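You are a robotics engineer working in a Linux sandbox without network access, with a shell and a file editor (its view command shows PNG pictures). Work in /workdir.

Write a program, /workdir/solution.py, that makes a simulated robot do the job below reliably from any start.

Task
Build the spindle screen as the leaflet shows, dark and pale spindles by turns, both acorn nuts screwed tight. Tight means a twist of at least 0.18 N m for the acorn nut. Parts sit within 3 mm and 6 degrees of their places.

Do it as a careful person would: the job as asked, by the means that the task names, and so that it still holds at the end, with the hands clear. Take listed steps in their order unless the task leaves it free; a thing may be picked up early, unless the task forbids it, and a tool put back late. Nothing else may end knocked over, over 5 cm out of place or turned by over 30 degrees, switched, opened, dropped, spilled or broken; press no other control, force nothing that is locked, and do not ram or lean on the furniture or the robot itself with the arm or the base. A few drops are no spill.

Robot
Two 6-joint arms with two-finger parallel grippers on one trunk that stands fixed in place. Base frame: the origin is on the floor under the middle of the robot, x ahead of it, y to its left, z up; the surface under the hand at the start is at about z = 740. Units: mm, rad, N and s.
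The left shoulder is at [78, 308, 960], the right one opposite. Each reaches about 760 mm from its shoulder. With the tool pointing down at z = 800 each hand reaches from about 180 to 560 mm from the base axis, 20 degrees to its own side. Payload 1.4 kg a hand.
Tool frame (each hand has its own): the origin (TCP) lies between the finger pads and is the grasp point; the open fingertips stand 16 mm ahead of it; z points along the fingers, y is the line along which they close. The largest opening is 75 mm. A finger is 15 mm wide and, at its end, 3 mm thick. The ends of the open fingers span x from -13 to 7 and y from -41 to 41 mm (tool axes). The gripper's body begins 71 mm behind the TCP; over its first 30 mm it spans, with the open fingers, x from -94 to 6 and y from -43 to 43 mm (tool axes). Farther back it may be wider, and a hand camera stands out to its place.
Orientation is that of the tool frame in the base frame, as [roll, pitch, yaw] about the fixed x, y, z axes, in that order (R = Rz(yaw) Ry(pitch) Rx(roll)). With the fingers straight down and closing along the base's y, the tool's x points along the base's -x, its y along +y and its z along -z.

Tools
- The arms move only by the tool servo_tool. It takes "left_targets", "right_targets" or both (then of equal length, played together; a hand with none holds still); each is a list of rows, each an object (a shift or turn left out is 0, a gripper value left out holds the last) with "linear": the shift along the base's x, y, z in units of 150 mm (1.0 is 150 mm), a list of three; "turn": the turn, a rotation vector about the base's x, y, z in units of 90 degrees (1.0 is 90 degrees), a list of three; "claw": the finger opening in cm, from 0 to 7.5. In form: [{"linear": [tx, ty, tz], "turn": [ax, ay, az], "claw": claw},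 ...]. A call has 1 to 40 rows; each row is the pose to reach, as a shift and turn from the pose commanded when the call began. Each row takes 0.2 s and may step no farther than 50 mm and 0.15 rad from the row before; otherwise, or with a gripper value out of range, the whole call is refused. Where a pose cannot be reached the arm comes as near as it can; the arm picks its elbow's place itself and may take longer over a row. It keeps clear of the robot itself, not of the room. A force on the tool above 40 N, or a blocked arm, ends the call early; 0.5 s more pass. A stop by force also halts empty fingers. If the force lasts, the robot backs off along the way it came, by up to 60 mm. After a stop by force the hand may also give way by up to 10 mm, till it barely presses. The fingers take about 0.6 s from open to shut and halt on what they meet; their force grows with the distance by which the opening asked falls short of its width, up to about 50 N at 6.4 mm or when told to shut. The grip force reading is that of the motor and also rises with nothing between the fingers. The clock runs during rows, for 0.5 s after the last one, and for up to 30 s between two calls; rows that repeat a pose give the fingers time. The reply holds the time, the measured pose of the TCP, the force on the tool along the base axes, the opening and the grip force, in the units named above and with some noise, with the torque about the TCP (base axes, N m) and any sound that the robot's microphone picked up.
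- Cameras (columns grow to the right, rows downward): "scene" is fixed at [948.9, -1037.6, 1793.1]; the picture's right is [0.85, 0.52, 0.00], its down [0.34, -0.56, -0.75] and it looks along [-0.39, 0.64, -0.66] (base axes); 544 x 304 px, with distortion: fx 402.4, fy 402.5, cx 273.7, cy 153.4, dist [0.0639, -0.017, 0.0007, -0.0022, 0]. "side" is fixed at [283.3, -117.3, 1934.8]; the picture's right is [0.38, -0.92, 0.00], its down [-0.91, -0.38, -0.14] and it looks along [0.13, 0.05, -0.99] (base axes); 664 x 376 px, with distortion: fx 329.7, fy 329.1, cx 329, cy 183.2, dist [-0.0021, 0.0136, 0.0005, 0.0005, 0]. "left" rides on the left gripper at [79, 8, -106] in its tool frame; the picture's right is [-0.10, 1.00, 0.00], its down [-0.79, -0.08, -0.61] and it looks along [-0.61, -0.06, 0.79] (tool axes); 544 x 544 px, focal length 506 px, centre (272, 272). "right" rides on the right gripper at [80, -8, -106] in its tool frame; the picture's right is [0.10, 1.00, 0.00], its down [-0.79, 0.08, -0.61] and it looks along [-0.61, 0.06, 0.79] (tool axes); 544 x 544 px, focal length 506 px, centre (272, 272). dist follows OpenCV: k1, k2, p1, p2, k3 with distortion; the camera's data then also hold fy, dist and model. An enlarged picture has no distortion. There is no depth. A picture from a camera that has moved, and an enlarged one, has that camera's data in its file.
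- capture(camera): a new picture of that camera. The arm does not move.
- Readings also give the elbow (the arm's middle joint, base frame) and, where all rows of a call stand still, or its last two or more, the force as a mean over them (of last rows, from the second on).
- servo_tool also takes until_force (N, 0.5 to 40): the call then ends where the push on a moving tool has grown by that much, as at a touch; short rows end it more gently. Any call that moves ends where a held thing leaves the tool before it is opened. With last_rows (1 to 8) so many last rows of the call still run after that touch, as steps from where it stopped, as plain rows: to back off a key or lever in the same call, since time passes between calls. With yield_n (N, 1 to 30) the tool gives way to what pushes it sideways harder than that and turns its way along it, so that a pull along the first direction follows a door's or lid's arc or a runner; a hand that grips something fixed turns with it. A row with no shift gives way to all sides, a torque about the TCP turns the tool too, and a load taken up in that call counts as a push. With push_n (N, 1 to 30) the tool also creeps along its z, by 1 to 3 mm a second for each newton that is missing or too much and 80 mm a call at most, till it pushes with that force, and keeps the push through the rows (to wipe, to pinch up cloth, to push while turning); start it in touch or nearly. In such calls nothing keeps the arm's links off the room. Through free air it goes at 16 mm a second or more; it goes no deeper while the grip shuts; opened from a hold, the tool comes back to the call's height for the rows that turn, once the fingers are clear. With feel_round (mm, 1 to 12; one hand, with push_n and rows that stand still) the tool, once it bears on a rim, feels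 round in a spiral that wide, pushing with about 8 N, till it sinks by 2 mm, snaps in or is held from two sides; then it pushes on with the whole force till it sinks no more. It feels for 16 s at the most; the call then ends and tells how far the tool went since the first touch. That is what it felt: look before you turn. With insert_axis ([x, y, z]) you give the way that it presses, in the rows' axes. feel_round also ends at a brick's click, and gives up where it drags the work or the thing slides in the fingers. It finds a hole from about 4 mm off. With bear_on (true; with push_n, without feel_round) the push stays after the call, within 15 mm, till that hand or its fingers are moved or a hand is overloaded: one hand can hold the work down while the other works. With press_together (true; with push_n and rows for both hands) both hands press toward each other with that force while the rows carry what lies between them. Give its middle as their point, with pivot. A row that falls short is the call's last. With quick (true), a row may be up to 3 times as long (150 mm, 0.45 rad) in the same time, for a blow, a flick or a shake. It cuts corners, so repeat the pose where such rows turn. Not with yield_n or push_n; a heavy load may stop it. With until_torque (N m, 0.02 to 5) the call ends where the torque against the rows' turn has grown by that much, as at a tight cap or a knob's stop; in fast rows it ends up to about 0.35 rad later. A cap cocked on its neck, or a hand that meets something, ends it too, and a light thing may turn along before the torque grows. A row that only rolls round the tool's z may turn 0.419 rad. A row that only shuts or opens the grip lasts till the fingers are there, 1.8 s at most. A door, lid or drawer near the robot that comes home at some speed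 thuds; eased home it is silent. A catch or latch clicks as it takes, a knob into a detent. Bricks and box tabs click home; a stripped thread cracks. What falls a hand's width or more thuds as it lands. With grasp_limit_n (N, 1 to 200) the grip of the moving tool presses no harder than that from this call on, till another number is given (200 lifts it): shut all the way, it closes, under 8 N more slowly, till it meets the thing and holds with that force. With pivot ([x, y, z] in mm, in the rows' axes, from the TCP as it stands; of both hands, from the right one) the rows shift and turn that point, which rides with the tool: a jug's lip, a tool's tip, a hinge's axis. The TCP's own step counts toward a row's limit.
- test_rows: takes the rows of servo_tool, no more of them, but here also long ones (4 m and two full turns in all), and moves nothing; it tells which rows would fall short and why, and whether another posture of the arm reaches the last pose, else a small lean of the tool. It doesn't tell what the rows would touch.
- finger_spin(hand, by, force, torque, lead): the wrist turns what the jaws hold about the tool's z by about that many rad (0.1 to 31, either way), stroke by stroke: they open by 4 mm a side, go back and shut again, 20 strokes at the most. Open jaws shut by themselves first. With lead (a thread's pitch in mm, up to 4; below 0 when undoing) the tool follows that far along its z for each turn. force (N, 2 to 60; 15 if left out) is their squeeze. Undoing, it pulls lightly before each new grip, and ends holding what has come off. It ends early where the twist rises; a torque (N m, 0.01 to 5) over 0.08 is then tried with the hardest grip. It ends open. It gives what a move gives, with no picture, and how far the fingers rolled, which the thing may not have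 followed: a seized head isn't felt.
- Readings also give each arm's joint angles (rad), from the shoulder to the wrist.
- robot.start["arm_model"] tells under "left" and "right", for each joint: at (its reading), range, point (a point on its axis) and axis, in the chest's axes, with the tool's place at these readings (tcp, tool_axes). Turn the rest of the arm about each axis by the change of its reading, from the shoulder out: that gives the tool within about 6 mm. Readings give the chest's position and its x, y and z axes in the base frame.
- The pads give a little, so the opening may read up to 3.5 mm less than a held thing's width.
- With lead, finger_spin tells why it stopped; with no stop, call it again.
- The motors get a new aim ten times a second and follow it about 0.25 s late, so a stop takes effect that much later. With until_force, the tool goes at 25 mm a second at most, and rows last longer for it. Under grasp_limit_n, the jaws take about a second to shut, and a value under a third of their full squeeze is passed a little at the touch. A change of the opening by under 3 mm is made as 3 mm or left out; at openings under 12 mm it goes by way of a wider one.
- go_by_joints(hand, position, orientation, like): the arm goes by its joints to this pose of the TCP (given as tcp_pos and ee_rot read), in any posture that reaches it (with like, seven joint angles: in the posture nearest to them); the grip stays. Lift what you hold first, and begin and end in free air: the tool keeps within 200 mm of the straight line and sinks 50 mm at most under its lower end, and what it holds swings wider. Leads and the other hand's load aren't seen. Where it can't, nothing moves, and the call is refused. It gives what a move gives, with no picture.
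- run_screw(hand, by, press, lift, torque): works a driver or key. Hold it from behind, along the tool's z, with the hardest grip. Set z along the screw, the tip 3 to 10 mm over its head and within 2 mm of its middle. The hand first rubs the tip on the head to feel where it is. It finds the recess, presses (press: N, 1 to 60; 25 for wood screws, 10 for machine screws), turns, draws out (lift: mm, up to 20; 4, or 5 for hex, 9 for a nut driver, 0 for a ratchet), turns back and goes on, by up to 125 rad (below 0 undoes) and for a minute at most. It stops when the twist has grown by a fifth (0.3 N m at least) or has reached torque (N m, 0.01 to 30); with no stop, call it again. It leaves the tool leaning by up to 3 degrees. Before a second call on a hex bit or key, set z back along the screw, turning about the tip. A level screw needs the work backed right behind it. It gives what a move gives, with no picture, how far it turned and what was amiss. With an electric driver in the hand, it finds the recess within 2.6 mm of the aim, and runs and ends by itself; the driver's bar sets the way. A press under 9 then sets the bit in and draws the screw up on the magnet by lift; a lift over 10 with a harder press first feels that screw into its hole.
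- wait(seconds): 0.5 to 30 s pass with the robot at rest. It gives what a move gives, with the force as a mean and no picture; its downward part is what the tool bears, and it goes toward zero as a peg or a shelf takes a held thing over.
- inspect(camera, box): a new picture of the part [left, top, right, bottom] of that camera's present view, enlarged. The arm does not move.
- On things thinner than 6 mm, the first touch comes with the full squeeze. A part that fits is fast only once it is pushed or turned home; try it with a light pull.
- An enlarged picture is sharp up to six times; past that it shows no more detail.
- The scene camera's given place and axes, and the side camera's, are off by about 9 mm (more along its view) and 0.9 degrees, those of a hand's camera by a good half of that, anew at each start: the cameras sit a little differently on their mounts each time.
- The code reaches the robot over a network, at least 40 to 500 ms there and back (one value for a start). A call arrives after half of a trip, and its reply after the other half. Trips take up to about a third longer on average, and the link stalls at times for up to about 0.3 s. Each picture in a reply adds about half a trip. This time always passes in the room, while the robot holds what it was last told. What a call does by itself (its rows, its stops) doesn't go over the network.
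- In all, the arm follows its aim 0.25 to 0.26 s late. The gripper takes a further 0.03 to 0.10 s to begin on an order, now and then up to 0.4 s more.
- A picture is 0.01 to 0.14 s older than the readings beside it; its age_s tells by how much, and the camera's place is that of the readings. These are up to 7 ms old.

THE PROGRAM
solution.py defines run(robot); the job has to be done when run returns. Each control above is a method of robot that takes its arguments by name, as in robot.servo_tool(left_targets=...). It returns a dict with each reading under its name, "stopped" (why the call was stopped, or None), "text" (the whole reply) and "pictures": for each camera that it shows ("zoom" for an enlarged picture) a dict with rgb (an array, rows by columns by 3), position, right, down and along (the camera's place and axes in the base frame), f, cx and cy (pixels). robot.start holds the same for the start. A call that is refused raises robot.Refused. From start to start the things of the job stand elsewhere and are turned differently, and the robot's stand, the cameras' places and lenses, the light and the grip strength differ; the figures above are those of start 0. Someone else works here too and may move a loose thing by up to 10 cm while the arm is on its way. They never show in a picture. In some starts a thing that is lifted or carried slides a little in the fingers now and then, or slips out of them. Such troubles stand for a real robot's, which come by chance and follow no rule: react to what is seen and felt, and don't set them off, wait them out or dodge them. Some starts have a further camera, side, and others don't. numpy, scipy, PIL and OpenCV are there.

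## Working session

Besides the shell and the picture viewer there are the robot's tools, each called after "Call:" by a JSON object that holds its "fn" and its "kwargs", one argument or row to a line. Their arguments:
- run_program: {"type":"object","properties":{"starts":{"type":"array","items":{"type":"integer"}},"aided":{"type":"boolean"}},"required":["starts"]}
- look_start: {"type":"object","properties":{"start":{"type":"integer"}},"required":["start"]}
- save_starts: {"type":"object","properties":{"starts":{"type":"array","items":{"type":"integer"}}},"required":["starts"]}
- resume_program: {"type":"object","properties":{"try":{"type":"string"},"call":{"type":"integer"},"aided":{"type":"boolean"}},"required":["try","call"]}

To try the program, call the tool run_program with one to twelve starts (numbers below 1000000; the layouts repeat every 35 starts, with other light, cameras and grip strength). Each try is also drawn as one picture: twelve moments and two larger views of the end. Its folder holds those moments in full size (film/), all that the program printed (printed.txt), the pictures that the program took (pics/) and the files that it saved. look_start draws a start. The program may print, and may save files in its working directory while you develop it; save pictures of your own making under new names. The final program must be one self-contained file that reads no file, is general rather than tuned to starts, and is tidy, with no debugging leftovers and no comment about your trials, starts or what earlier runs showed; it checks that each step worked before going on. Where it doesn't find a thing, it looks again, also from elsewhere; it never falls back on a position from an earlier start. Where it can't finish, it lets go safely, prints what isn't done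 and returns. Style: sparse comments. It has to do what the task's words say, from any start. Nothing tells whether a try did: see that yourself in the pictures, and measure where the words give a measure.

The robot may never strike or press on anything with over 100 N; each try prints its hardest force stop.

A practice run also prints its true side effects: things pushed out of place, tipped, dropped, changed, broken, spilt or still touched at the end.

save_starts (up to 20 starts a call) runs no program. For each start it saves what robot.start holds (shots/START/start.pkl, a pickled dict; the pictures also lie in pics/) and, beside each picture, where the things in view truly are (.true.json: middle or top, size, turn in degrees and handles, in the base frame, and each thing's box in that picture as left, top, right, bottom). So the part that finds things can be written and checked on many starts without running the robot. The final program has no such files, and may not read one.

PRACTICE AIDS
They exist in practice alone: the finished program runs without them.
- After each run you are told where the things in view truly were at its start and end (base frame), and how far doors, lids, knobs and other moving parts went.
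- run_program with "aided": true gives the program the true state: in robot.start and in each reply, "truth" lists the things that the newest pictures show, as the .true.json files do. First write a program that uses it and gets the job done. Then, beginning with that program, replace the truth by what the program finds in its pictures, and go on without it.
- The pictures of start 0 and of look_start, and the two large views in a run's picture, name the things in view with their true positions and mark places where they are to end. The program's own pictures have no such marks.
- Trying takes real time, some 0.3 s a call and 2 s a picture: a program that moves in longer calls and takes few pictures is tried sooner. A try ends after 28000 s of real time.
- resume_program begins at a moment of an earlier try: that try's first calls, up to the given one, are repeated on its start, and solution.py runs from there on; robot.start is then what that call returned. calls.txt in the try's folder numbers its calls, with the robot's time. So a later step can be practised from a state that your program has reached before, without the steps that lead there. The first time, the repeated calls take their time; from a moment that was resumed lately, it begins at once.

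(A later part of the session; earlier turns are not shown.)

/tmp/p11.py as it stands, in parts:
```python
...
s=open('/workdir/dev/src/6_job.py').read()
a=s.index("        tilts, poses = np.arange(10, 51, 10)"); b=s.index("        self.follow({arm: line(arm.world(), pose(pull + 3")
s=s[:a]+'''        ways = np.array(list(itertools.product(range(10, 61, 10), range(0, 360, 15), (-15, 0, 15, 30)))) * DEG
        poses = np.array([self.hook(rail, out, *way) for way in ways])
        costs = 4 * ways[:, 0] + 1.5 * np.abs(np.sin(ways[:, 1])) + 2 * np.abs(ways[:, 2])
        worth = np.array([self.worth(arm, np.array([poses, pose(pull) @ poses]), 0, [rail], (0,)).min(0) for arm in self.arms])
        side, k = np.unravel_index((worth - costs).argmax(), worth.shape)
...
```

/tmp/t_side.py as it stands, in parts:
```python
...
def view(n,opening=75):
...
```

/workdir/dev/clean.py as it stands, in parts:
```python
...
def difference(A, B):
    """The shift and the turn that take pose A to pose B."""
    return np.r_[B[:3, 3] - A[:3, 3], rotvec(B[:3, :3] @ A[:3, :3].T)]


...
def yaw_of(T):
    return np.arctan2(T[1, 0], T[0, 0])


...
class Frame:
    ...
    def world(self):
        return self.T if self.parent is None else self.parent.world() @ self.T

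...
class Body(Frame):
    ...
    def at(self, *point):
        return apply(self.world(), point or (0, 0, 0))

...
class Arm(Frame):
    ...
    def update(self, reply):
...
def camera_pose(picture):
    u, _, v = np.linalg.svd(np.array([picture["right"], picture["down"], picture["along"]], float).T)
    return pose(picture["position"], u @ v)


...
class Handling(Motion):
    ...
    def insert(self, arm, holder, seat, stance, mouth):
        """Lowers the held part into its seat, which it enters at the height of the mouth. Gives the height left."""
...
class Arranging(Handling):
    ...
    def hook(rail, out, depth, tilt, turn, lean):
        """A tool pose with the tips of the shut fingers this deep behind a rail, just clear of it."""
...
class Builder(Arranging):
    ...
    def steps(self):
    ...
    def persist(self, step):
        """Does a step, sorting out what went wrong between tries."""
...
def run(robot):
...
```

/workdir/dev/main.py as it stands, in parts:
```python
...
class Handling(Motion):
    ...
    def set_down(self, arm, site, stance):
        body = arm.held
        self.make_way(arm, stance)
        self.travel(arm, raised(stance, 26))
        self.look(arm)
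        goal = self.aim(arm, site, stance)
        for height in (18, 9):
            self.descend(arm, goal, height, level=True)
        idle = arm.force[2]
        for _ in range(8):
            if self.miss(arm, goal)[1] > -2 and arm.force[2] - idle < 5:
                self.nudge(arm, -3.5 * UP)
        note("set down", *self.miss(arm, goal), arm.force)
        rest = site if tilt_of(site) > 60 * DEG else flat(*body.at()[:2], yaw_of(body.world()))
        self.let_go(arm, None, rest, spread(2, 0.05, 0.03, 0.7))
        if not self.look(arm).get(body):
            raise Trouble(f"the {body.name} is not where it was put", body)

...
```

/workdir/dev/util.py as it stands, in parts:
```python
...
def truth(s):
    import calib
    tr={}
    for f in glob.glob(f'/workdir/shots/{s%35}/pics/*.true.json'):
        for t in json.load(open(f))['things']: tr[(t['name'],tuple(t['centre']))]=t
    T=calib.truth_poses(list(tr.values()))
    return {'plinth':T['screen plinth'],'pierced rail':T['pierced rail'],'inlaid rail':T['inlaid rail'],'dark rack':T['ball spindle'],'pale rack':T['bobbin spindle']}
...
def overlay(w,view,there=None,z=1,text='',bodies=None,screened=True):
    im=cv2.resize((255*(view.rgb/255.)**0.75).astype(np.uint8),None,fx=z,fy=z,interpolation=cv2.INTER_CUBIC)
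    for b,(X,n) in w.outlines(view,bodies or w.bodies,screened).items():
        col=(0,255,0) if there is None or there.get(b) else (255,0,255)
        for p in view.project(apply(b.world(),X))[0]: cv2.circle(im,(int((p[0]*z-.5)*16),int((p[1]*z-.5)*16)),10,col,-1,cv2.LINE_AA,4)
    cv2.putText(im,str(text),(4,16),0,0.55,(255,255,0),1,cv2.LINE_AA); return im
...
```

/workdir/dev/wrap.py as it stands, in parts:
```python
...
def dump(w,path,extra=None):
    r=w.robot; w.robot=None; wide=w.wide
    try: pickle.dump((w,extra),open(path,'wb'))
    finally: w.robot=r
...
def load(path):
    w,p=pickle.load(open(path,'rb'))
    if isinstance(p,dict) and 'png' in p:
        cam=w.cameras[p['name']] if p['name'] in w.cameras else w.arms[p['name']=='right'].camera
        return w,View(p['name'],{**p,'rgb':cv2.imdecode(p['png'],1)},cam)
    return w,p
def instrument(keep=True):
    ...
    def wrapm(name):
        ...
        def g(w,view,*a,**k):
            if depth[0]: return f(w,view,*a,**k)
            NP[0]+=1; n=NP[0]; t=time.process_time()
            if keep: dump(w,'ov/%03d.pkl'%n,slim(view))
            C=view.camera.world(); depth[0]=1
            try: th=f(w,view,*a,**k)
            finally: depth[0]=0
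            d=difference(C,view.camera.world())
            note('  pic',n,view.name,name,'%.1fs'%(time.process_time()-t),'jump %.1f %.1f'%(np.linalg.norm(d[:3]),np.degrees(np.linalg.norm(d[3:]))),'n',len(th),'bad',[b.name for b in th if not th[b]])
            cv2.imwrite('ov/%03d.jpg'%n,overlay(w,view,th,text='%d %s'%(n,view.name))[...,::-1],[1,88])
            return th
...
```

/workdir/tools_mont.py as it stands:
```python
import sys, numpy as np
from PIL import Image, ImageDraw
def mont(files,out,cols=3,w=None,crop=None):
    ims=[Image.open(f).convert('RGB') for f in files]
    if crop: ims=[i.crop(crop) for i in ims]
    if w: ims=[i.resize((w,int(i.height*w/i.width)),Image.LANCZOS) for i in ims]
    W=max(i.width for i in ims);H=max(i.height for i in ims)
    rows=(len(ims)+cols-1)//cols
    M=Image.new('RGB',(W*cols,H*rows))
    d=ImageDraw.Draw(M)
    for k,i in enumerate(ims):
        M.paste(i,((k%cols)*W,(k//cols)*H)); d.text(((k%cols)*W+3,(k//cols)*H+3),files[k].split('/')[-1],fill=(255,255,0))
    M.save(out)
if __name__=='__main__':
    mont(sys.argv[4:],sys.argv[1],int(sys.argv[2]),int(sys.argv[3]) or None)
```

```bash
cd /workdir; cmp solution.py dev/clean_030.py && echo valid; cat dev/mock.py; cat dev/util.py; sed -n 700,836p dev/clean.py
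```

```text
valid
"""kinematic mock: perfect vision, no forces; checks the planning on all layouts"""
import sys,traceback; sys.path.insert(0,'/workdir/dev')
from util import *
LAY=pickle.load(open('/workdir/dev/lay.pkl','rb'))
VERB=[False]
class Fake:
    class Refused(Exception): pass
    def __init__(s,st):
        s.start=st; s.t=0; s.n=0; s.pics=0; s.T={a:pose(st[a+'_tcp_pos'],Rotation.from_euler('xyz',st[a+'_ee_rot']).as_matrix()) for a in('left','right')}; s.o={'left':75,'right':75}; s.tw=0; s.turn=0; s.shut={}; s.tight=0
    def servo_tool(s,**k):
        s.n+=1; s.t+=0.8; s.tw=0; rows=0
        for a in s.w.arms:
            R=k.get(a.name+'_targets')
            if not R: continue
            assert len(R)<=40; rows=len(R); prev=np.zeros(6); T0=s.T[a.name]; P=T0
            for r in R:
                c=np.r_[np.array(r['linear'])*150,np.array(r['turn'])*np.pi/2]; T=shifted(T0,c); d=difference(P,T); P=T; m=3 if k.get('quick') else 1
                if norm(d[:3])>50*m or norm(d[3:])>0.15*m: raise s.Refused('row %s'%d)
                if 'claw' in r:
                    o=r['claw']*10
                    if o==0 and s.shut.get(a.name): o=s.o[a.name]
                    elif o==0:
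                        o=0; p=a.world()[:3,3]
                        if min(x.distance(apply(inv(s.w.plinth.world()),p[None]))[0] for x in s.w.plinth.solids[2:])<3 and p[2]<TABLE+180: o=9
                        else:
                            b=min([b for b in s.w.bodies if b.name in GRIPS],key=lambda b:min(x.distance(apply(inv(b.world()),p[None]))[0] for x in b.solids))
                            if min(x.distance(apply(inv(b.world()),p[None]))[0] for x in b.solids)<6: o=GRIPS[b.name].width-1
                    s.o[a.name]=o; s.shut[a.name]=r['claw']==0
            s.T[a.name]=P
            s.tw=0.5*s.tight
        s.t+=0.2*rows
        out={'stopped':None,'text':''}
        for a,T in s.T.items(): out.update({a+'_tcp_pos':T[:3,3],a+'_ee_rot':Rotation.from_matrix(T[:3,:3]).as_euler('xyz'),a+'_opening':s.o[a],a+'_wrist_force':[0,0,0],a+'_gripper_force':40*bool(s.shut.get(a)),a+'_moment':[0,0,s.tw]})
        return out
class Mock(Builder):
    def snap(s,arm): s.robot.pics+=1; s.robot.t+=0.4; return None
    def zoom(s,*a): return None
    def calibrate_camera(s,*a): return True
    def study(s,v): return {b:True for b in s.bodies if b.known}
    explore=study
    def lay(s,v,b,*a): return {b:True}
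    def screw(s,nut,height=None,snug=False):
        s.robot.tight=not height
        super().screw(nut,height,snug); return 0
def make(s,seed=0):
    st=pickle.load(open('/workdir/shots/%d/start.pkl'%s,'rb')); r=Fake(st); w=Mock(r); r.w=w; TP=truth(s); L=LAY[s]
    for b in w.loose[:5]: b.put(None,flat(*TP[b.name][:2,3],yaw_of(TP[b.name])),np.zeros(6)+1e-3)
    nuts=[n for n in L['nuts']]
    w.bare=np.zeros(Grid.SHAPE,bool); X=Grid.points(0); w.bare=(X[...,0]>L['edge'])&(abs(X[...,1])<600)&(X[...,0]<L['edge']+620)
    rg=np.random.default_rng(seed)
    for k,n in enumerate(w.nuts):
        if k<len(nuts): n.put(None,flat(*nuts[k],0),np.zeros(6)+1e-3)
        else:
            free=w.free_table(w.loose)
            while True:
                p=np.array([rg.uniform(L['edge']+40,440),-np.sign(nuts[0][1])*rg.uniform(150,400),TABLE])
                if Grid.read(free,p)>45: break
            n.put(None,flat(*p[:2],0),np.zeros(6)+1e-3)
    return w
def fmt(v):
    if isinstance(v,(float,np.floating)): return '%.1f'%v
    if isinstance(v,np.ndarray): return str(v.round(0))
    if isinstance(v,Body): return v.name
    return str(v)
def go(s,verbose=False,until=None):
    w=make(s); t=time.process_time(); ev=[]; cur=['']
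    def note(*a):
        if verbose: print('[%d %.0f %.0f]'%(w.robot.n,w.robot.t,time.process_time()-t),*map(fmt,a))
        if a[0] in('TROUBLE','MOVE','STOW','SHOVE','NO WAY','STOPPED','MISSED') or a[0]=='plan' and a[2]<2: ev.append(cur[0][:18]+': '+' '.join(map(fmt,a)))
    M.note=note
    try:
        for name,step in w.steps():
            cur[0]=name
            if name==until: return w
            if verbose: print('==',name)
            w.persist(step)
        res='ok'
    except Trouble as e: res='FAIL %s: %s'%(name,e)
    except Exception: res='CRASH '+traceback.format_exc()
    print('start',s,res,'calls',w.robot.n,'pics',w.robot.pics,'t %.0f cpu %.0f'%(w.robot.t,time.process_time()-t)); print('\n'.join('     '+e[:150] for e in ev[:14]),flush=True)
    return w
if __name__=='__main__':
    v='-v' in sys.argv
    for s in sys.argv[1:]:
        if s!='-v': go(int(s),v)
import os; os.environ['OMP_NUM_THREADS']='1'; os.environ['OPENBLAS_NUM_THREADS']='1'
import sys,pickle,json,glob,time; sys.path.insert(0,'/workdir/dev')
import main as M; from main import *
from show import sheet,lab,plot
cv2.setNumThreads(1)
np.set_printoptions(precision=2,suppress=True,linewidth=170)
def truth(s):
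    import calib
    tr={}
    for f in glob.glob(f'/workdir/shots/{s%35}/pics/*.true.json'):
        for t in json.load(open(f))['things']: tr[(t['name'],tuple(t['centre']))]=t
    T=calib.truth_poses(list(tr.values()))
    return {'plinth':T['screen plinth'],'pierced rail':T['pierced rail'],'inlaid rail':T['inlaid rail'],'dark rack':T['ball spindle'],'pale rack':T['bobbin spindle']}
def undist(p):
    if 'dist' not in p: return p
    K=np.array([[p['f'],0,p['cx']-.5],[0,p['fy'],p['cy']-.5],[0,0,1]]); K2=K.copy(); K2[1,1]=p['f']
    return {**p,'rgb':cv2.undistort(p['rgb'],K,np.array(p['dist']),None,K2)}
def overlay(w,view,there=None,z=1,text='',bodies=None,screened=True):
    im=cv2.resize((255*(view.rgb/255.)**0.75).astype(np.uint8),None,fx=z,fy=z,interpolation=cv2.INTER_CUBIC)
    for b,(X,n) in w.outlines(view,bodies or w.bodies,screened).items():
        col=(0,255,0) if there is None or there.get(b) else (255,0,255)
        for p in view.project(apply(b.world(),X))[0]: cv2.circle(im,(int((p[0]*z-.5)*16),int((p[1]*z-.5)*16)),10,col,-1,cv2.LINE_AA,4)
    cv2.putText(im,str(text),(4,16),0,0.55,(255,255,0),1,cv2.LINE_AA); return im
def classes(c):
    im=np.zeros(Grid.SHAPE+(3,),np.uint8)
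    for k,col in(('table',(40,60,160)),('red',(220,40,40)),('yellow',(230,220,40)),('bright',(255,255,255))): im[c[k]]=col
    return np.ascontiguousarray(im[::-1,::-1])
        xy = np.moveaxis(np.indices(cls.SHAPE), 0, -1) * cls.CELL + cls.ORIGIN
        return np.dstack([xy, np.full(cls.SHAPE, TABLE + height)])

    @classmethod
    def cells(cls, X):
        return np.round((X[..., :2] - cls.ORIGIN) / cls.CELL).astype(int)

    @staticmethod
    def fill(image, cells, value=1):
        return cv2.fillConvexPoly(image, cv2.convexHull(np.int32(cells[:, ::-1])), value)

    @classmethod
    def cover(cls, shapes):
        mask = np.zeros(cls.SHAPE, np.uint8)
        for points in shapes:
            cls.fill(mask, cls.cells(points))
        return mask > 0

    @classmethod
    def distance(cls, mask):
        return cls.CELL * np.minimum(cv2.distanceTransform(np.uint8(mask == 0), cv2.DIST_L2, 5), 999)

    @classmethod
    def grown(cls, mask, mm):
        return cls.distance(mask) <= mm

    @classmethod
    def read(cls, image, X):
        return image[tuple(np.moveaxis(np.clip(cls.cells(X), 0, np.subtract(cls.SHAPE, 1)), -1, 0))]


class Vision:
    GOOD = 0.42
    LEVEL = 11.0

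    def __init__(self, belief, arms, bodies):
        self.belief, self.arms, self.bodies = belief, arms, bodies
        self.random = np.random.default_rng(0)
        self.table_tint = {}

    def hidden(self, view, X, bodies=()):
        eye = view.eye()
        hidden = TRUNK.platform.hides(X, eye)
        for frame, solids in [(b, b.solids) for b in bodies] + [(a, a.fingers + [PALM]) for a in self.arms]:
            back = inv(frame.world())
            local, local_eye = apply(back, X), apply(back, eye)
            for solid in solids:
                hidden |= solid.hides(local, local_eye)
        depth = norm(X - eye, axis=1)
        ray = (X - eye) / depth[:, None]
        for arm in self.arms:
            for ball in arm.link_balls(arm.world()) if view.camera.parent is not arm else ():
                along = ray @ (ball[:3] - eye)
                through = ((ball[:3] - eye) ** 2).sum() - along ** 2 < (ball[3] + 8) ** 2
                hidden |= through & (along > 0) & (along < depth)
        return hidden

    def outlines(self, view, bodies, screened=True):
        """For each body in view: points of its outline in its own frame, and their normals in the picture."""
        eye, rows, near = view.eye(), [], []
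        for body in self.bodies if screened else bodies:
            W = body.world()
            if not body.present() or not view.covers(apply(W, np.vstack([body.points, body.balls[:, :3]])), -150).any():
                continue
            near.append(body)
            step = np.clip(10 * norm(W[:3, 3] - eye) / view.f, 3, 14)
            for shape in body.solids + body.rims if body in bodies else ():
                for X, D, N in shape.outline(apply(inv(W), eye), step):
                    rows.append(np.c_[X, apply(W, X), D @ W[:3, :3].T, N @ W[:3, :3].T, np.full(len(X), len(near) - 1)])
        rows = np.vstack(rows + [np.zeros((0, 13))])
        rows = rows[view.covers(rows[:, 3:6])]
        if screened and len(rows):
            X = rows[:, 3:6]
            rows = rows[~self.hidden(view, X + 0.4 * rows[:, 9:12] + 0.5 * unit(eye - X), near)]
        along = view.project(rows[:, 3:6] + 0.1 * rows[:, 6:9])[0] - view.project(rows[:, 3:6])[0]
        normal = unit(along[:, ::-1] * (1, -1))
        return {body: (rows[k, :3], normal[k]) for i, body in enumerate(near) if (k := rows[:, 12] == i).sum() >= 6}

    def align(self, view, outlines, P):
        """Random search over the few ways in which these outlines may be far off, as P has it."""
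        X = np.vstack([apply(body.world(), local) for body, (local, _) in outlines.items()])
        normal = np.vstack([n for _, n in outlines.values()])
        owner = np.repeat(np.arange(len(outlines)), [len(n) for _, n in outlines.values()])
        k = self.random.permutation(len(X))[:300]
        A = np.array([body.twists() - view.camera.twists() for body in outlines])
        G = (view.flow(X[k]) @ A[owner[k]]).reshape(2 * len(k), -1)
        variance, modes = np.linalg.eigh(G @ P @ G.T) if len(k) < 60 else self.main_modes(G, P)
        keep = np.flatnonzero(variance > 1.8 ** 2 * len(k))[::-1][:6]
        if not len(keep):
            return np.zeros(len(P)), P
        modes, size = modes[:, keep], np.sqrt(variance[keep])
        pixels = size / np.sqrt(len(k))
        u = view.project(X[k])[0]
        direction = np.round(np.arctan2(normal[k, 1], normal[k, 0]) / (np.pi / 8)).astype(int) % 8
        z = 1.3 * self.random.normal(size=(int(np.clip(30 * np.prod(pixels / 1.5), 300, 9000)), len(keep)))
        for blur, stride in ((3.0, 3.0), (3.0, 2.0), (1.2, 1.2), (1.2, 0.6), (1.2, 0.0)):
            v = np.clip(u + (z @ (modes * size).T).reshape(len(z), -1, 2) + 1, 0, view.size + 1).astype(int)
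            merit = view.edge_maps(blur)[direction, v[..., 1], v[..., 0]].mean(1) - 0.002 * (z * z).sum(1)
            best = z[np.argsort(-merit)[:25]]
            z = np.vstack([best, np.repeat(best, 40, 0) + self.random.normal(size=(1000, len(keep))) * stride / pixels])
        gain = P @ G.T @ modes / size
        return gain @ best[0], P - gain * (1 - (1.5 / pixels) ** 2) @ gain.T

    @staticmethod
    def main_modes(G, P):
        Q, R = np.linalg.qr(G)
        variance, modes = np.linalg.eigh(R @ P @ R.T)
        return variance, Q @ modes

    def fit(self, view, bodies, first_guess=None, screened=True):
        """Fits the bodies' outlines to the picture. Gives each one's match, and the surprise in it."""
        belief = self.belief
        moved, P = np.zeros(len(belief.P)), belief.P if first_guess is None else first_guess
        outlines = self.outlines(view, bodies, screened)
        standing = [body for body in outlines if not any(body.parent is arm for arm in self.arms)]
        for group in [standing, standing] + [[body] for body in outlines]:
            if any(self.blur(view, body, outlines[body][0], P) > 3 for body in group if body in outlines):
                delta, narrowed = self.align(view, {body: outlines[body] for body in group if body in outlines}, P)
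                belief.nudge(delta)
                moved = moved + delta
                P = narrowed + (0.02 * P if group is standing else 0)
                if group is standing:
                    outlines = self.outlines(view, bodies, screened)
        match, surprise = {}, 0.0
        for k, width in enumerate((4, 3, 2.2, 1.6, 1.2, 1, 1)):
            if k in (0, 4):
                outlines = self.outlines(view, bodies, screened)
            information, pull, match = np.zeros(P.shape), np.zeros(len(P)), {}
            for body, (local, normal) in outlines.items():
                X, A = apply(body.world(), local), body.twists() - view.camera.twists()
                u, depth = view.project(X)
                rough = np.hypot(0.8, 0.12 * view.f / depth)
                offset, strength = view.edges(u, normal, np.hypot(width, 0.5 * rough))
                weight = strength / (strength + 0.02) / (1 + (offset / (0.55 * width)) ** 2) / rough ** 2
                weight *= min(1.0, 80 / len(X)) / width
                H = np.einsum("ni,nij->nj", normal, view.flow(X))
                normal_matrix = H.T @ (weight[:, None] * H)
```

Call:
{"fn": "save_starts", "kwargs": {
  "starts": [1305,1301]
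}}

```text
shots/1305: start.pkl, pics/000_scene.true.json, pics/000_right.true.json, pics/000_left.true.json, pics/000_side.true.json
shots/1301: start.pkl, pics/000_scene.true.json, pics/000_right.true.json, pics/000_left.true.json, pics/000_side.true.json
```

```bash
cd /workdir; cat runs/036_start1305/pics/002_zoom.json; echo; sed -n 612,700p dev/clean.py; cat > dev/replay.py <<'E'
"""offline replay of a run's pictures through the program, with a kinematic stand-in for the moves"""
import sys,traceback; sys.path.insert(0,'/workdir/dev')
from mock import *
from PIL import Image
class End(BaseException): pass
class Replay(Fake):
    def __init__(s,st,run,last):
        super().__init__(st); s.last=last; s.cur=0
        s.files=[f for f in sorted(glob.glob('/workdir/runs/%s/pics/*.png'%run),key=lambda f:int(f.split('/')[-1].split('_')[0])) if '/000_' not in f]
    def next(s,cam):
        for k,f in enumerate(s.files[:3]):
            if f.endswith('_%s.png'%cam):
                if k: print('   (skipped',[g.split('/')[-1] for g in s.files[:k]],')')
                s.files=s.files[k+1:]; s.cur=int(f.split('/')[-1].split('_')[0])
                if s.cur>s.last: raise End('end')
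                j=json.load(open(f[:-3]+'json')); j['rgb']=np.array(Image.open(f).convert('RGB')); return j
        raise End('diverged at %s, wanted %s'%(s.files[0],cam))
    def capture(s,camera):
        j=s.next(camera); a=s.w.arms[camera=='right']; T=camera_pose(j)@inv(a.mount)
        s.gap=difference(s.T[camera],T); s.T[camera]=T; a.command=T
        return {'pictures':{camera:j}}
    def inspect(s,camera,box): return {'pictures':{'zoom':s.next('zoom')}}
def replay(run,last,hook=None,verbose=True):
    n=int(run.split('start')[1]); st=pickle.load(open('/workdir/shots/%d/start.pkl'%n,'rb'))
    r=Replay(st,run,last); w=Builder(r); r.w=w; r.gap=np.zeros(6); os.makedirs('/tmp/rp',exist_ok=True); depth=[0]
    M.note=lambda *a: verbose and a[0] not in('   down','   push','   home','   left','settled','lifted','opening','set down') and print('     ',*map(fmt,a))
    for name in('study','explore'):
        def g(view,f=getattr(w,name)):
            if depth[0]: return f(view)
            rob,w.robot=w.robot,None; own={k:w.__dict__.pop(k) for k in('study','explore')}
            pickle.dump((w,view),open('/tmp/rp/%03d.pkl'%r.cur,'wb')); w.robot=rob; w.__dict__.update(own)
            depth[0]=1; C=view.camera.world()
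            try: th=f(view)
            finally: depth[0]=0
            d=difference(C,view.camera.world())
            print(r.cur,view.name,'gap %.0f'%norm(r.gap[:3]),'jump %.1f %.1f'%(norm(d[:3]),np.degrees(norm(d[3:]))),'bad',[b.name for b in th if not th[b]],'plinth',w.plinth.at()[:2].round(1),np.degrees(yaw_of(w.plinth.T)).round(1),hook(w) if hook else '',flush=True)
            cv2.imwrite('/tmp/rp/%03d.jpg'%r.cur,overlay(w,view,th,text='%d %s'%(r.cur,view.name))[...,::-1],[1,88])
            return th
        setattr(w,name,g)
    try:
        for name,step in w.steps(): print('==',name); w.persist(step)
    except End as e: print(e)
    return w
if __name__=='__main__':
    replay(sys.argv[1],int(sys.argv[2]),lambda w:' '.join('%s base %s j %s'%(a.name[0],(a.base.T[:3,3]-a.foot[:3,3]).round(0),np.degrees(a.joints.errors[:6]).round(1)) for a in w.arms))
E
```

```text
{"position": [-739.1, -867.1, 1927.7], "right": [0.5401, -0.8416, 0.0], "down": [-0.4932, -0.3165, -0.8103], "along": [0.6819, 0.4376, -0.5861], "f": 882.0, "cx": 365.6, "cy": 95.0, "age_s": 0.047}

def camera_pose(picture):
    u, _, v = np.linalg.svd(np.array([picture["right"], picture["down"], picture["along"]], float).T)
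    return pose(picture["position"], u @ v)


# ---------------------------------------------------------------- pictures

class View:
    """A picture together with the frame of the camera that took it."""

    def __init__(self, name, picture, camera):
        self.name, self.camera, self.rgb = name, camera, picture["rgb"]
        self.f, self.centre = picture["f"], np.array([picture["cx"], picture["cy"]])
        self.size = np.array(self.rgb.shape[1::-1])
        self.light = cv2.GaussianBlur((self.rgb.astype(np.float32) / 255) ** 2.2, (0, 0), 0.7)
        self.maps, self.colours = {}, None

    def eye(self):
        return self.camera.world()[:3, 3]

    def project(self, X):
        C = apply(inv(self.camera.world()), X)
        depth = np.maximum(C[..., 2], 1e-3)
        return C[..., :2] / depth[..., None] * self.f + self.centre, depth

    def covers(self, X, border=4):
        u, depth = self.project(X)
        return (depth > 20) & (u > border).all(-1) & (u < self.size - border).all(-1)

    def flow(self, X):
        """Pixel motion of points for a twist of their body."""
        u, depth = self.project(X)
        J = np.concatenate([np.tile(self.f * np.eye(2), (len(X), 1, 1)), (self.centre - u)[:, :, None]], 2)
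        J = J / depth[:, None, None] @ self.camera.world()[:3, :3].T
        return np.concatenate([J, np.cross(X[:, None], J)], 2)

    def edges(self, u, normal, width):
        """Offset along the normal to the likeliest edge near each pixel, and that edge's strength."""
        reach = int(2 * width.max() + 1)
        k = np.arange(-reach - 0.5, reach + 0.75, 0.5)
        profile = 0
        for aside in (-1.2, 0, 1.2):
            xy = (u - 0.5 + aside * normal[:, ::-1] * (-1, 1))[:, None] + k[:, None] * normal[:, None]
            profile = profile + cv2.remap(self.light, xy.astype(np.float32), None, cv2.INTER_CUBIC,
                                          borderMode=cv2.BORDER_REPLICATE) / 3
        level = 1.8 * (np.maximum(profile, 0).mean((1, 2)) + 0.004) ** 0.55
        G, k = contrast(profile[:, 2:] - profile[:, :-2]) / level[:, None], k[1:-1]
        peak = np.zeros(G.shape, bool)
        peak[:, 1:-1] = (G[:, 1:-1] >= G[:, 2:]) & (G[:, 1:-1] > G[:, :-2])
        merit = peak * G / (G + 0.02) * np.exp(-0.5 * (k / width[:, None]) ** 2)
        i, j = np.arange(len(u)), np.clip(merit.argmax(1), 1, len(k) - 2)
        a, b, c = G[i, j - 1], G[i, j], G[i, j + 1]
        return k[j] + 0.5 * np.clip(0.5 * (a - c) / (a - 2 * b + c - 1e-9), -1, 1), peak[i, j] * b

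    def edge_maps(self, blur):
        """For eight directions, how much each pixel looks like an edge across that direction."""
        if blur not in self.maps:
            image = cv2.GaussianBlur(self.light, (0, 0), 0.8) ** 0.35
            gx, gy = (cv2.Sobel(image, cv2.CV_32F, a, 1 - a) / 8 for a in (1, 0))
            G = np.array([contrast(float(np.cos(a)) * gx + float(np.sin(a)) * gy) for a in np.arange(8) * np.pi / 8])
            G = G / (G + 0.02)
            G = G - 0.8 * np.roll(G, 4, 0)
            self.maps[blur] = np.array([np.pad(cv2.GaussianBlur(g, (0, 0), blur), 1) for g in G])
        return self.maps[blur]

    def tints(self, X):
        """Log red/green, log green/blue and brightness where a grid of points shows."""
        image = cv2.GaussianBlur(self.rgb.astype(np.float32), (0, 0), 0.7) + 4
        u = np.clip(self.project(X)[0] - 0.5, -9, 9999).astype(np.float32)
        r, g, b = cv2.split(cv2.remap(image, u, None, cv2.INTER_LINEAR, borderMode=cv2.BORDER_REPLICATE))
        return np.log(r / g), np.log(g / b), g


def contrast(change):
    grey = change.mean(-1)
    return np.sqrt(grey ** 2 + 6 * ((change - grey[..., None]) ** 2).mean(-1))


class Grid:
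    """Cells over the table top, as seen from above."""

    CELL = 3.0
    ORIGIN = np.array([90.0, -720.0])
    SHAPE = (270, 480)

    @classmethod
    def points(cls, height):
        xy = np.moveaxis(np.indices(cls.SHAPE), 0, -1) * cls.CELL + cls.ORIGIN
```

```bash
cd /workdir; timeout 560 python dev/replay.py 036_start1305 240 2>&1 | cut -c1-230
```

```text
== finding the parts
2 side gap 0 jump 2.1 0.3 bad [] plinth [544.4 -86. ] 96.1 l base [0. 0. 0.] j [0. 0. 0. 0. 0. 0.] r base [0. 0. 0.] j [0. 0. 0. 0. 0. 0.]
3 scene gap 0 jump 4.2 0.8 bad ['pale spindle'] plinth [548.8 -93.5] 95.6 l base [0. 0. 0.] j [0. 0. 0. 0. 0. 0.] r base [0. 0. 0.] j [0. 0. 0. 0. 0. 0.]
7 left gap 2 jump 6.8 1.5 bad [] plinth [547.3 -94.6] 95.6 l base [7. 0. 3.] j [ 0.  -0.  -0.1  1.7  0.2  0.1] r base [0. 0. 0.] j [0. 0. 0. 0. 0. 0.]
10 left gap 4 jump 1.5 0.2 bad ['pale spindle'] plinth [547.2 -94.6] 95.5 l base [8. 0. 1.] j [ 0.  -0.1 -0.   1.9  0.2  0.2] r base [0. 0. 0.] j [0. 0. 0. 0. 0. 0.]
12 left gap 4 jump 1.0 0.2 bad [] plinth [547.3 -94.5] 95.6 l base [9. 1. 1.] j [-0.  -0.1  0.2  1.9  0.2  0. ] r base [0. 0. 0.] j [0. 0. 0. 0. 0. 0.]
15 left gap 6 jump 1.3 0.2 bad ['pale rack', 'pale spindle', 'pale spindle'] plinth [547.3 -94.9] 95.5 l base [9. 1. 1.] j [ 0.  -0.   0.1  1.9  0.4  0.2] r base [0. 0. 0.] j [0. 0. 0. 0. 0. 0.]
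19 left gap 5 jump 0.3 0.3 bad [] plinth [546.7 -95.1] 95.5 l base [8. 0. 1.] j [ 0.1 -0.   0.1  2.   0.4  0.3] r base [0. 0. 0.] j [0. 0. 0. 0. 0. 0.]
23 right gap 3 jump 21.1 1.5 bad ['pale spindle'] plinth [ 544.4 -101.7] 95.3 l base [ 7. -5.  1.] j [-0.1  0.   0.1  1.9  0.4  0.3] r base [13.  9.  1.] j [ 0.3 -0.1  0.1  1.4 -0.3  1.5]
26 right gap 6 jump 8.1 0.6 bad [] plinth [ 543.9 -100.5] 95.1 l base [ 8. -2.  1.] j [-0.2  0.   0.   2.   0.4  0.3] r base [10.  5. -3.] j [ 0.8 -0.2 -0.1  2.  -0.3  2.5]
29 right gap 8 jump 2.5 0.2 bad [] plinth [ 544.6 -100.5] 95.1 l base [ 8. -2.  1.] j [-0.2 -0.   0.1  2.   0.4  0.3] r base [13.  5. -3.] j [ 0.8 -0.3  0.1  2.1 -0.3  2.7]
31 right gap 21 jump 2.6 0.4 bad ['dark rack'] plinth [ 544.8 -100.4] 95.1 l base [ 9. -2.  1.] j [-0.2 -0.   0.1  2.   0.4  0.3] r base [12.  4. -1.] j [ 0.9 -0.2  0.5  1.5 -0.1  2.9]
36 right gap 4 jump 1.9 0.4 bad ['pale spindle'] plinth [ 546.2 -100.6] 95.1 l base [10. -2.  1.] j [-0.2 -0.   0.1  2.   0.4  0.3] r base [13.  3. -1.] j [ 1.  -0.2  0.5  1.4  0.1  3.1]
== bringing the plinth within reach
      MOVE [ 546. -101.] 95.1 [380. -90.] 85.0 2
      plan inlaid rail 11.1 ('right', [0.0, -0.0, -1.0, -0.0, 0.0, 21.0])
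43 right gap 4 jump 4.8 0.7 bad [] plinth [ 546.5 -100.1] 95.1 l base [10. -2.  1.] j [-0.2 -0.1  0.2  2.   0.4  0.3] r base [14.  5. -0.] j [ 0.9 -0.5 -0.2  1.6  0.2  2.7]
      seen True 0.7 [-2.  1. -0. -0. -0.  0.]
45 right gap 2 jump 2.2 0.2 bad [] plinth [ 546.6 -100. ] 95.2 l base [10. -2.  1.] j [-0.1 -0.   0.2  2.   0.4  0.3] r base [14.  5. -0.] j [ 0.8 -0.6 -0.4  1.8  0.1  2.6]
      seen True 0.8 [-2.  2. -0. -0. -0.  0.]
51 right gap 2 jump 0.5 0.2 bad [] plinth [546.6 -99.9] 95.2 l base [10. -2.  1.] j [-0.1 -0.1  0.2  2.   0.4  0.3] r base [14.  5. -1.] j [ 0.8 -0.5 -0.5  1.9  0.1  2.6]
      STOW inlaid rail [256.   0.] 90.0 38.4
57 right gap 61 jump 0.0 0.0 bad [] plinth [546.6 -99.9] 95.2 l base [10. -2.  1.] j [-0.1 -0.1  0.2  2.   0.4  0.3] r base [14.  5. -1.] j [ 0.8 -0.5 -0.5  1.9  0.1  2.6]
68 right gap 54 jump 6.1 0.7 bad [] plinth [540. -99.] 95.3 l base [ 2. -2.  1.] j [-0.  -0.   0.2  2.   0.4  0.3] r base [ 8.  5. -0.] j [ 0.9 -0.5 -0.4  1.8  0.1  2.5]
      plan pierced rail 10.9 ('right', [0.0, -0.0, -1.0, 0.0, -0.0, 21.0])
diverged at /workdir/runs/036_start1305/pics/078_left.png, wanted right
```

```bash
cd /workdir; python - <<'E'
import sys; sys.path.insert(0,'dev')
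from wrap import *
print(truth(1305)['pale rack'][:3,3],np.degrees(yaw_of(truth(1305)['pale rack'])))
def show(n,w):
    r=w.racks['pale']; print(n,'pale',r.at()[:2].round(1),np.degrees(yaw_of(r.T)).round(1),'dark',w.racks['dark'].at()[:2].round(1),'plinth',w.plinth.at()[:2].round(1),' '.join('%s base %s j %s'%(a.name[0],(a.base.T[:3,3]-a.foot[:3,3]).round(0),np.degrees(a.joints.errors[:6]).round(1)) for a in w.arms))
for n in (3,7,10,15,19,23,26,29,36): show(n,pickle.load(open('/tmp/rp/%03d.pkl'%n,'rb'))[0])
print('037')
for n in range(2,14): show(n,load('runs/037_start1305/ov/%03d.pkl'%n)[0])
show('end',load('runs/037_start1305/ck_13.pkl')[0])
E
grep "  pic" runs/037_start1305/log.txt | head -14; python tools_mont.py /tmp/m.png 3 620 /tmp/rp/002.jpg /tmp/rp/003.jpg /tmp/rp/015.jpg /tmp/rp/023.jpg /tmp/rp/026.jpg /tmp/rp/031.jpg
```

```text
[ 545.38 -487.27  740.  ] -122.68779931610355
3 pale [ 542.6 -479.2] 57.9 dark [441.2 265.8] plinth [544.4 -86. ] l base [0. 0. 0.] j [0. 0. 0. 0. 0. 0.] r base [0. 0. 0.] j [0. 0. 0. 0. 0. 0.]
7 pale [ 543.8 -486.2] 57.4 dark [448.6 259.4] plinth [548.8 -93.5] l base [0. 0. 0.] j [0. 0. 0. 0. 0. 0.] r base [0. 0. 0.] j [0. 0. 0. 0. 0. 0.]
10 pale [ 542.4 -487.3] 57.4 dark [447.  258.3] plinth [547.3 -94.6] l base [7. 0. 3.] j [ 0.  -0.  -0.1  1.7  0.2  0.1] r base [0. 0. 0.] j [0. 0. 0. 0. 0. 0.]
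15 pale [ 542.5 -487.3] 57.5 dark [446.8 258.3] plinth [547.3 -94.5] l base [9. 1. 1.] j [-0.  -0.1  0.2  1.9  0.2  0. ] r base [0. 0. 0.] j [0. 0. 0. 0. 0. 0.]
19 pale [ 542.2 -487.7] 57.4 dark [447.3 258.2] plinth [547.3 -94.9] l base [9. 1. 1.] j [ 0.  -0.   0.1  1.9  0.4  0.2] r base [0. 0. 0.] j [0. 0. 0. 0. 0. 0.]
23 pale [ 541.3 -487.9] 57.4 dark [446.9 258.1] plinth [546.7 -95.1] l base [8. 0. 1.] j [ 0.1 -0.   0.1  2.   0.4  0.3] r base [0. 0. 0.] j [0. 0. 0. 0. 0. 0.]
26 pale [ 537.9 -494.9] 57.4 dark [445.5 251.8] plinth [ 544.4 -101.7] l base [ 7. -5.  1.] j [-0.1  0.   0.1  1.9  0.4  0.3] r base [13.  9.  1.] j [ 0.3 -0.1  0.1  1.4 -0.3  1.5]
29 pale [ 535.4 -493.6] 57.0 dark [446.4 253.4] plinth [ 543.9 -100.5] l base [ 8. -2.  1.] j [-0.2  0.   0.   2.   0.4  0.3] r base [10.  5. -3.] j [ 0.8 -0.2 -0.1  2.  -0.3  2.5]
36 pale [ 535.9 -493.3] 56.9 dark [447.1 253.6] plinth [ 544.8 -100.4] l base [ 9. -2.  1.] j [-0.2 -0.   0.1  2.   0.4  0.3] r base [12.  4. -1.] j [ 0.9 -0.2  0.5  1.5 -0.1  2.9]
037
2 pale [ 542.4 -479.2] 58.0 dark [441.2 265.7] plinth [544.3 -86.1] l base [0. 0. 0.] j [0. 0. 0. 0. 0. 0.] r base [0. 0. 0.] j [0. 0. 0. 0. 0. 0.]
3 pale [ 543.8 -486.2] 57.6 dark [448.4 259.3] plinth [548.8 -93.5] l base [0. 0. 0.] j [0. 0. 0. 0. 0. 0.] r base [0. 0. 0.] j [0. 0. 0. 0. 0. 0.]
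4 pale [ 542.5 -486.8] 57.6 dark [446.9 258.8] plinth [547.3 -94.2] l base [7. 0. 3.] j [-0.  -0.  -0.1  1.7  0.2  0.1] r base [0. 0. 0.] j [0. 0. 0. 0. 0. 0.]
5 pale [ 542.1 -487.1] 57.5 dark [446.7 258.6] plinth [547.  -94.4] l base [8. 0. 0.] j [-0.  -0.1 -0.1  2.1  0.3  0.2] r base [0. 0. 0.] j [0. 0. 0. 0. 0. 0.]
6 pale [ 542.5 -486.9] 57.6 dark [446.5 258.6] plinth [547.1 -94.1] l base [9. 0. 1.] j [-0.  -0.2  0.2  2.1  0.3 -0. ] r base [0. 0. 0.] j [0. 0. 0. 0. 0. 0.]
7 pale [ 570.5 -510.2] -83.0 dark [447.2 258.8] plinth [547.1 -94.4] l base [ 9.  1. -0.] j [ 0.1 -0.1  0.   2.2  0.5  0.3] r base [0. 0. 0.] j [0. 0. 0. 0. 0. 0.]
8 pale [ 570.  -510.2] -83.0 dark [447.  258.8] plinth [546.8 -94.4] l base [ 9.  1. -0.] j [ 0.1 -0.   0.   2.2  0.5  0.4] r base [0. 0. 0.] j [0. 0. 0. 0. 0. 0.]
9 pale [ 536.6 -488.1] -121.5 dark [446.9 258.9] plinth [546.7 -94.4] l base [ 8.  1. -0.] j [ 0.1 -0.   0.   2.2  0.5  0.4] r base [ 1. -0.  2.] j [ 0.  -0.1 -0.   1.6 -0.1  0.1]
10 pale [ 540.  -488.8] -122.6 dark [446.3 258.6] plinth [546.3 -94.7] l base [ 8.  0. -0.] j [ 0.1 -0.   0.   2.2  0.5  0.3] r base [5. 0. 0.] j [-0.  -0.   0.1  1.6  0.1  1.1]
11 pale [ 540.6 -489. ] -122.7 dark [446.7 259. ] plinth [546.3 -94.4] l base [ 8.  1. -0.] j [ 0.  -0.   0.   2.2  0.5  0.3] r base [ 5. -1.  4.] j [0.1 0.2 0.3 1.1 0.2 1.4]
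12 pale [ 540.3 -489.4] -122.7 dark [446.6 259. ] plinth [546.4 -94.3] l base [8. 1. 0.] j [ 0.1 -0.   0.   2.2  0.5  0.3] r base [ 5. -0.  3.] j [0.  0.3 0.3 1.2 0.1 1.3]
13 pale [ 541.  -488.8] -122.8 dark [446.6 259.1] plinth [546.5 -94.2] l base [8. 1. 0.] j [ 0.1 -0.   0.1  2.2  0.5  0.3] r base [ 5. -1.  3.] j [0.  0.4 0.2 1.3 0.  1.3]
end pale [ 541.4 -489.2] -122.6 dark [446.8 258.7] plinth [349.9 -86. ] l base [ 9.  0. -2.] j [ 0.1 -0.2  0.3  2.5  0.5  0.4] r base [ 5. -2. -0.] j [0.1 0.2 0.1 2.  0.3 1.4]
[2 3s]   pic 1 side explore 9.1s jump 2.0 0.3 n 14 bad []
[3 3s]   pic 2 scene explore 1.2s jump 4.2 0.8 n 21 bad ['pale spindle']
[5 19s]   pic 3 left study 0.4s jump 6.8 1.5 n 11 bad []
[7 24s]   pic 4 left study 0.6s jump 1.6 0.2 n 4 bad ['pale spindle']
[9 29s]   pic 5 left study 0.3s jump 1.1 0.3 n 1 bad []
[11 34s]   pic 6 left study 1.6s jump 2.4 0.2 n 6 bad ['pale spindle', 'pale spindle']
[14 43s]   pic 7 left study 0.5s jump 0.3 0.3 n 10 bad []
[17 54s]   pic 8 right study 1.7s jump 7.9 1.2 n 8 bad []
[19 61s]   pic 9 right study 0.5s jump 3.4 1.2 n 2 bad []
[21 66s]   pic 10 right study 0.4s jump 1.6 0.2 n 2 bad []
[23 71s]   pic 11 right study 0.4s jump 0.7 0.2 n 2 bad []
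[26 78s]   pic 12 right study 0.4s jump 1.0 0.2 n 8 bad []
[31 93s]   pic 13 right study 0.3s jump 1.1 0.1 n 2 bad []
[33 95s]   pic 14 right study 0.3s jump 0.7 0.2 n 2 bad []
```

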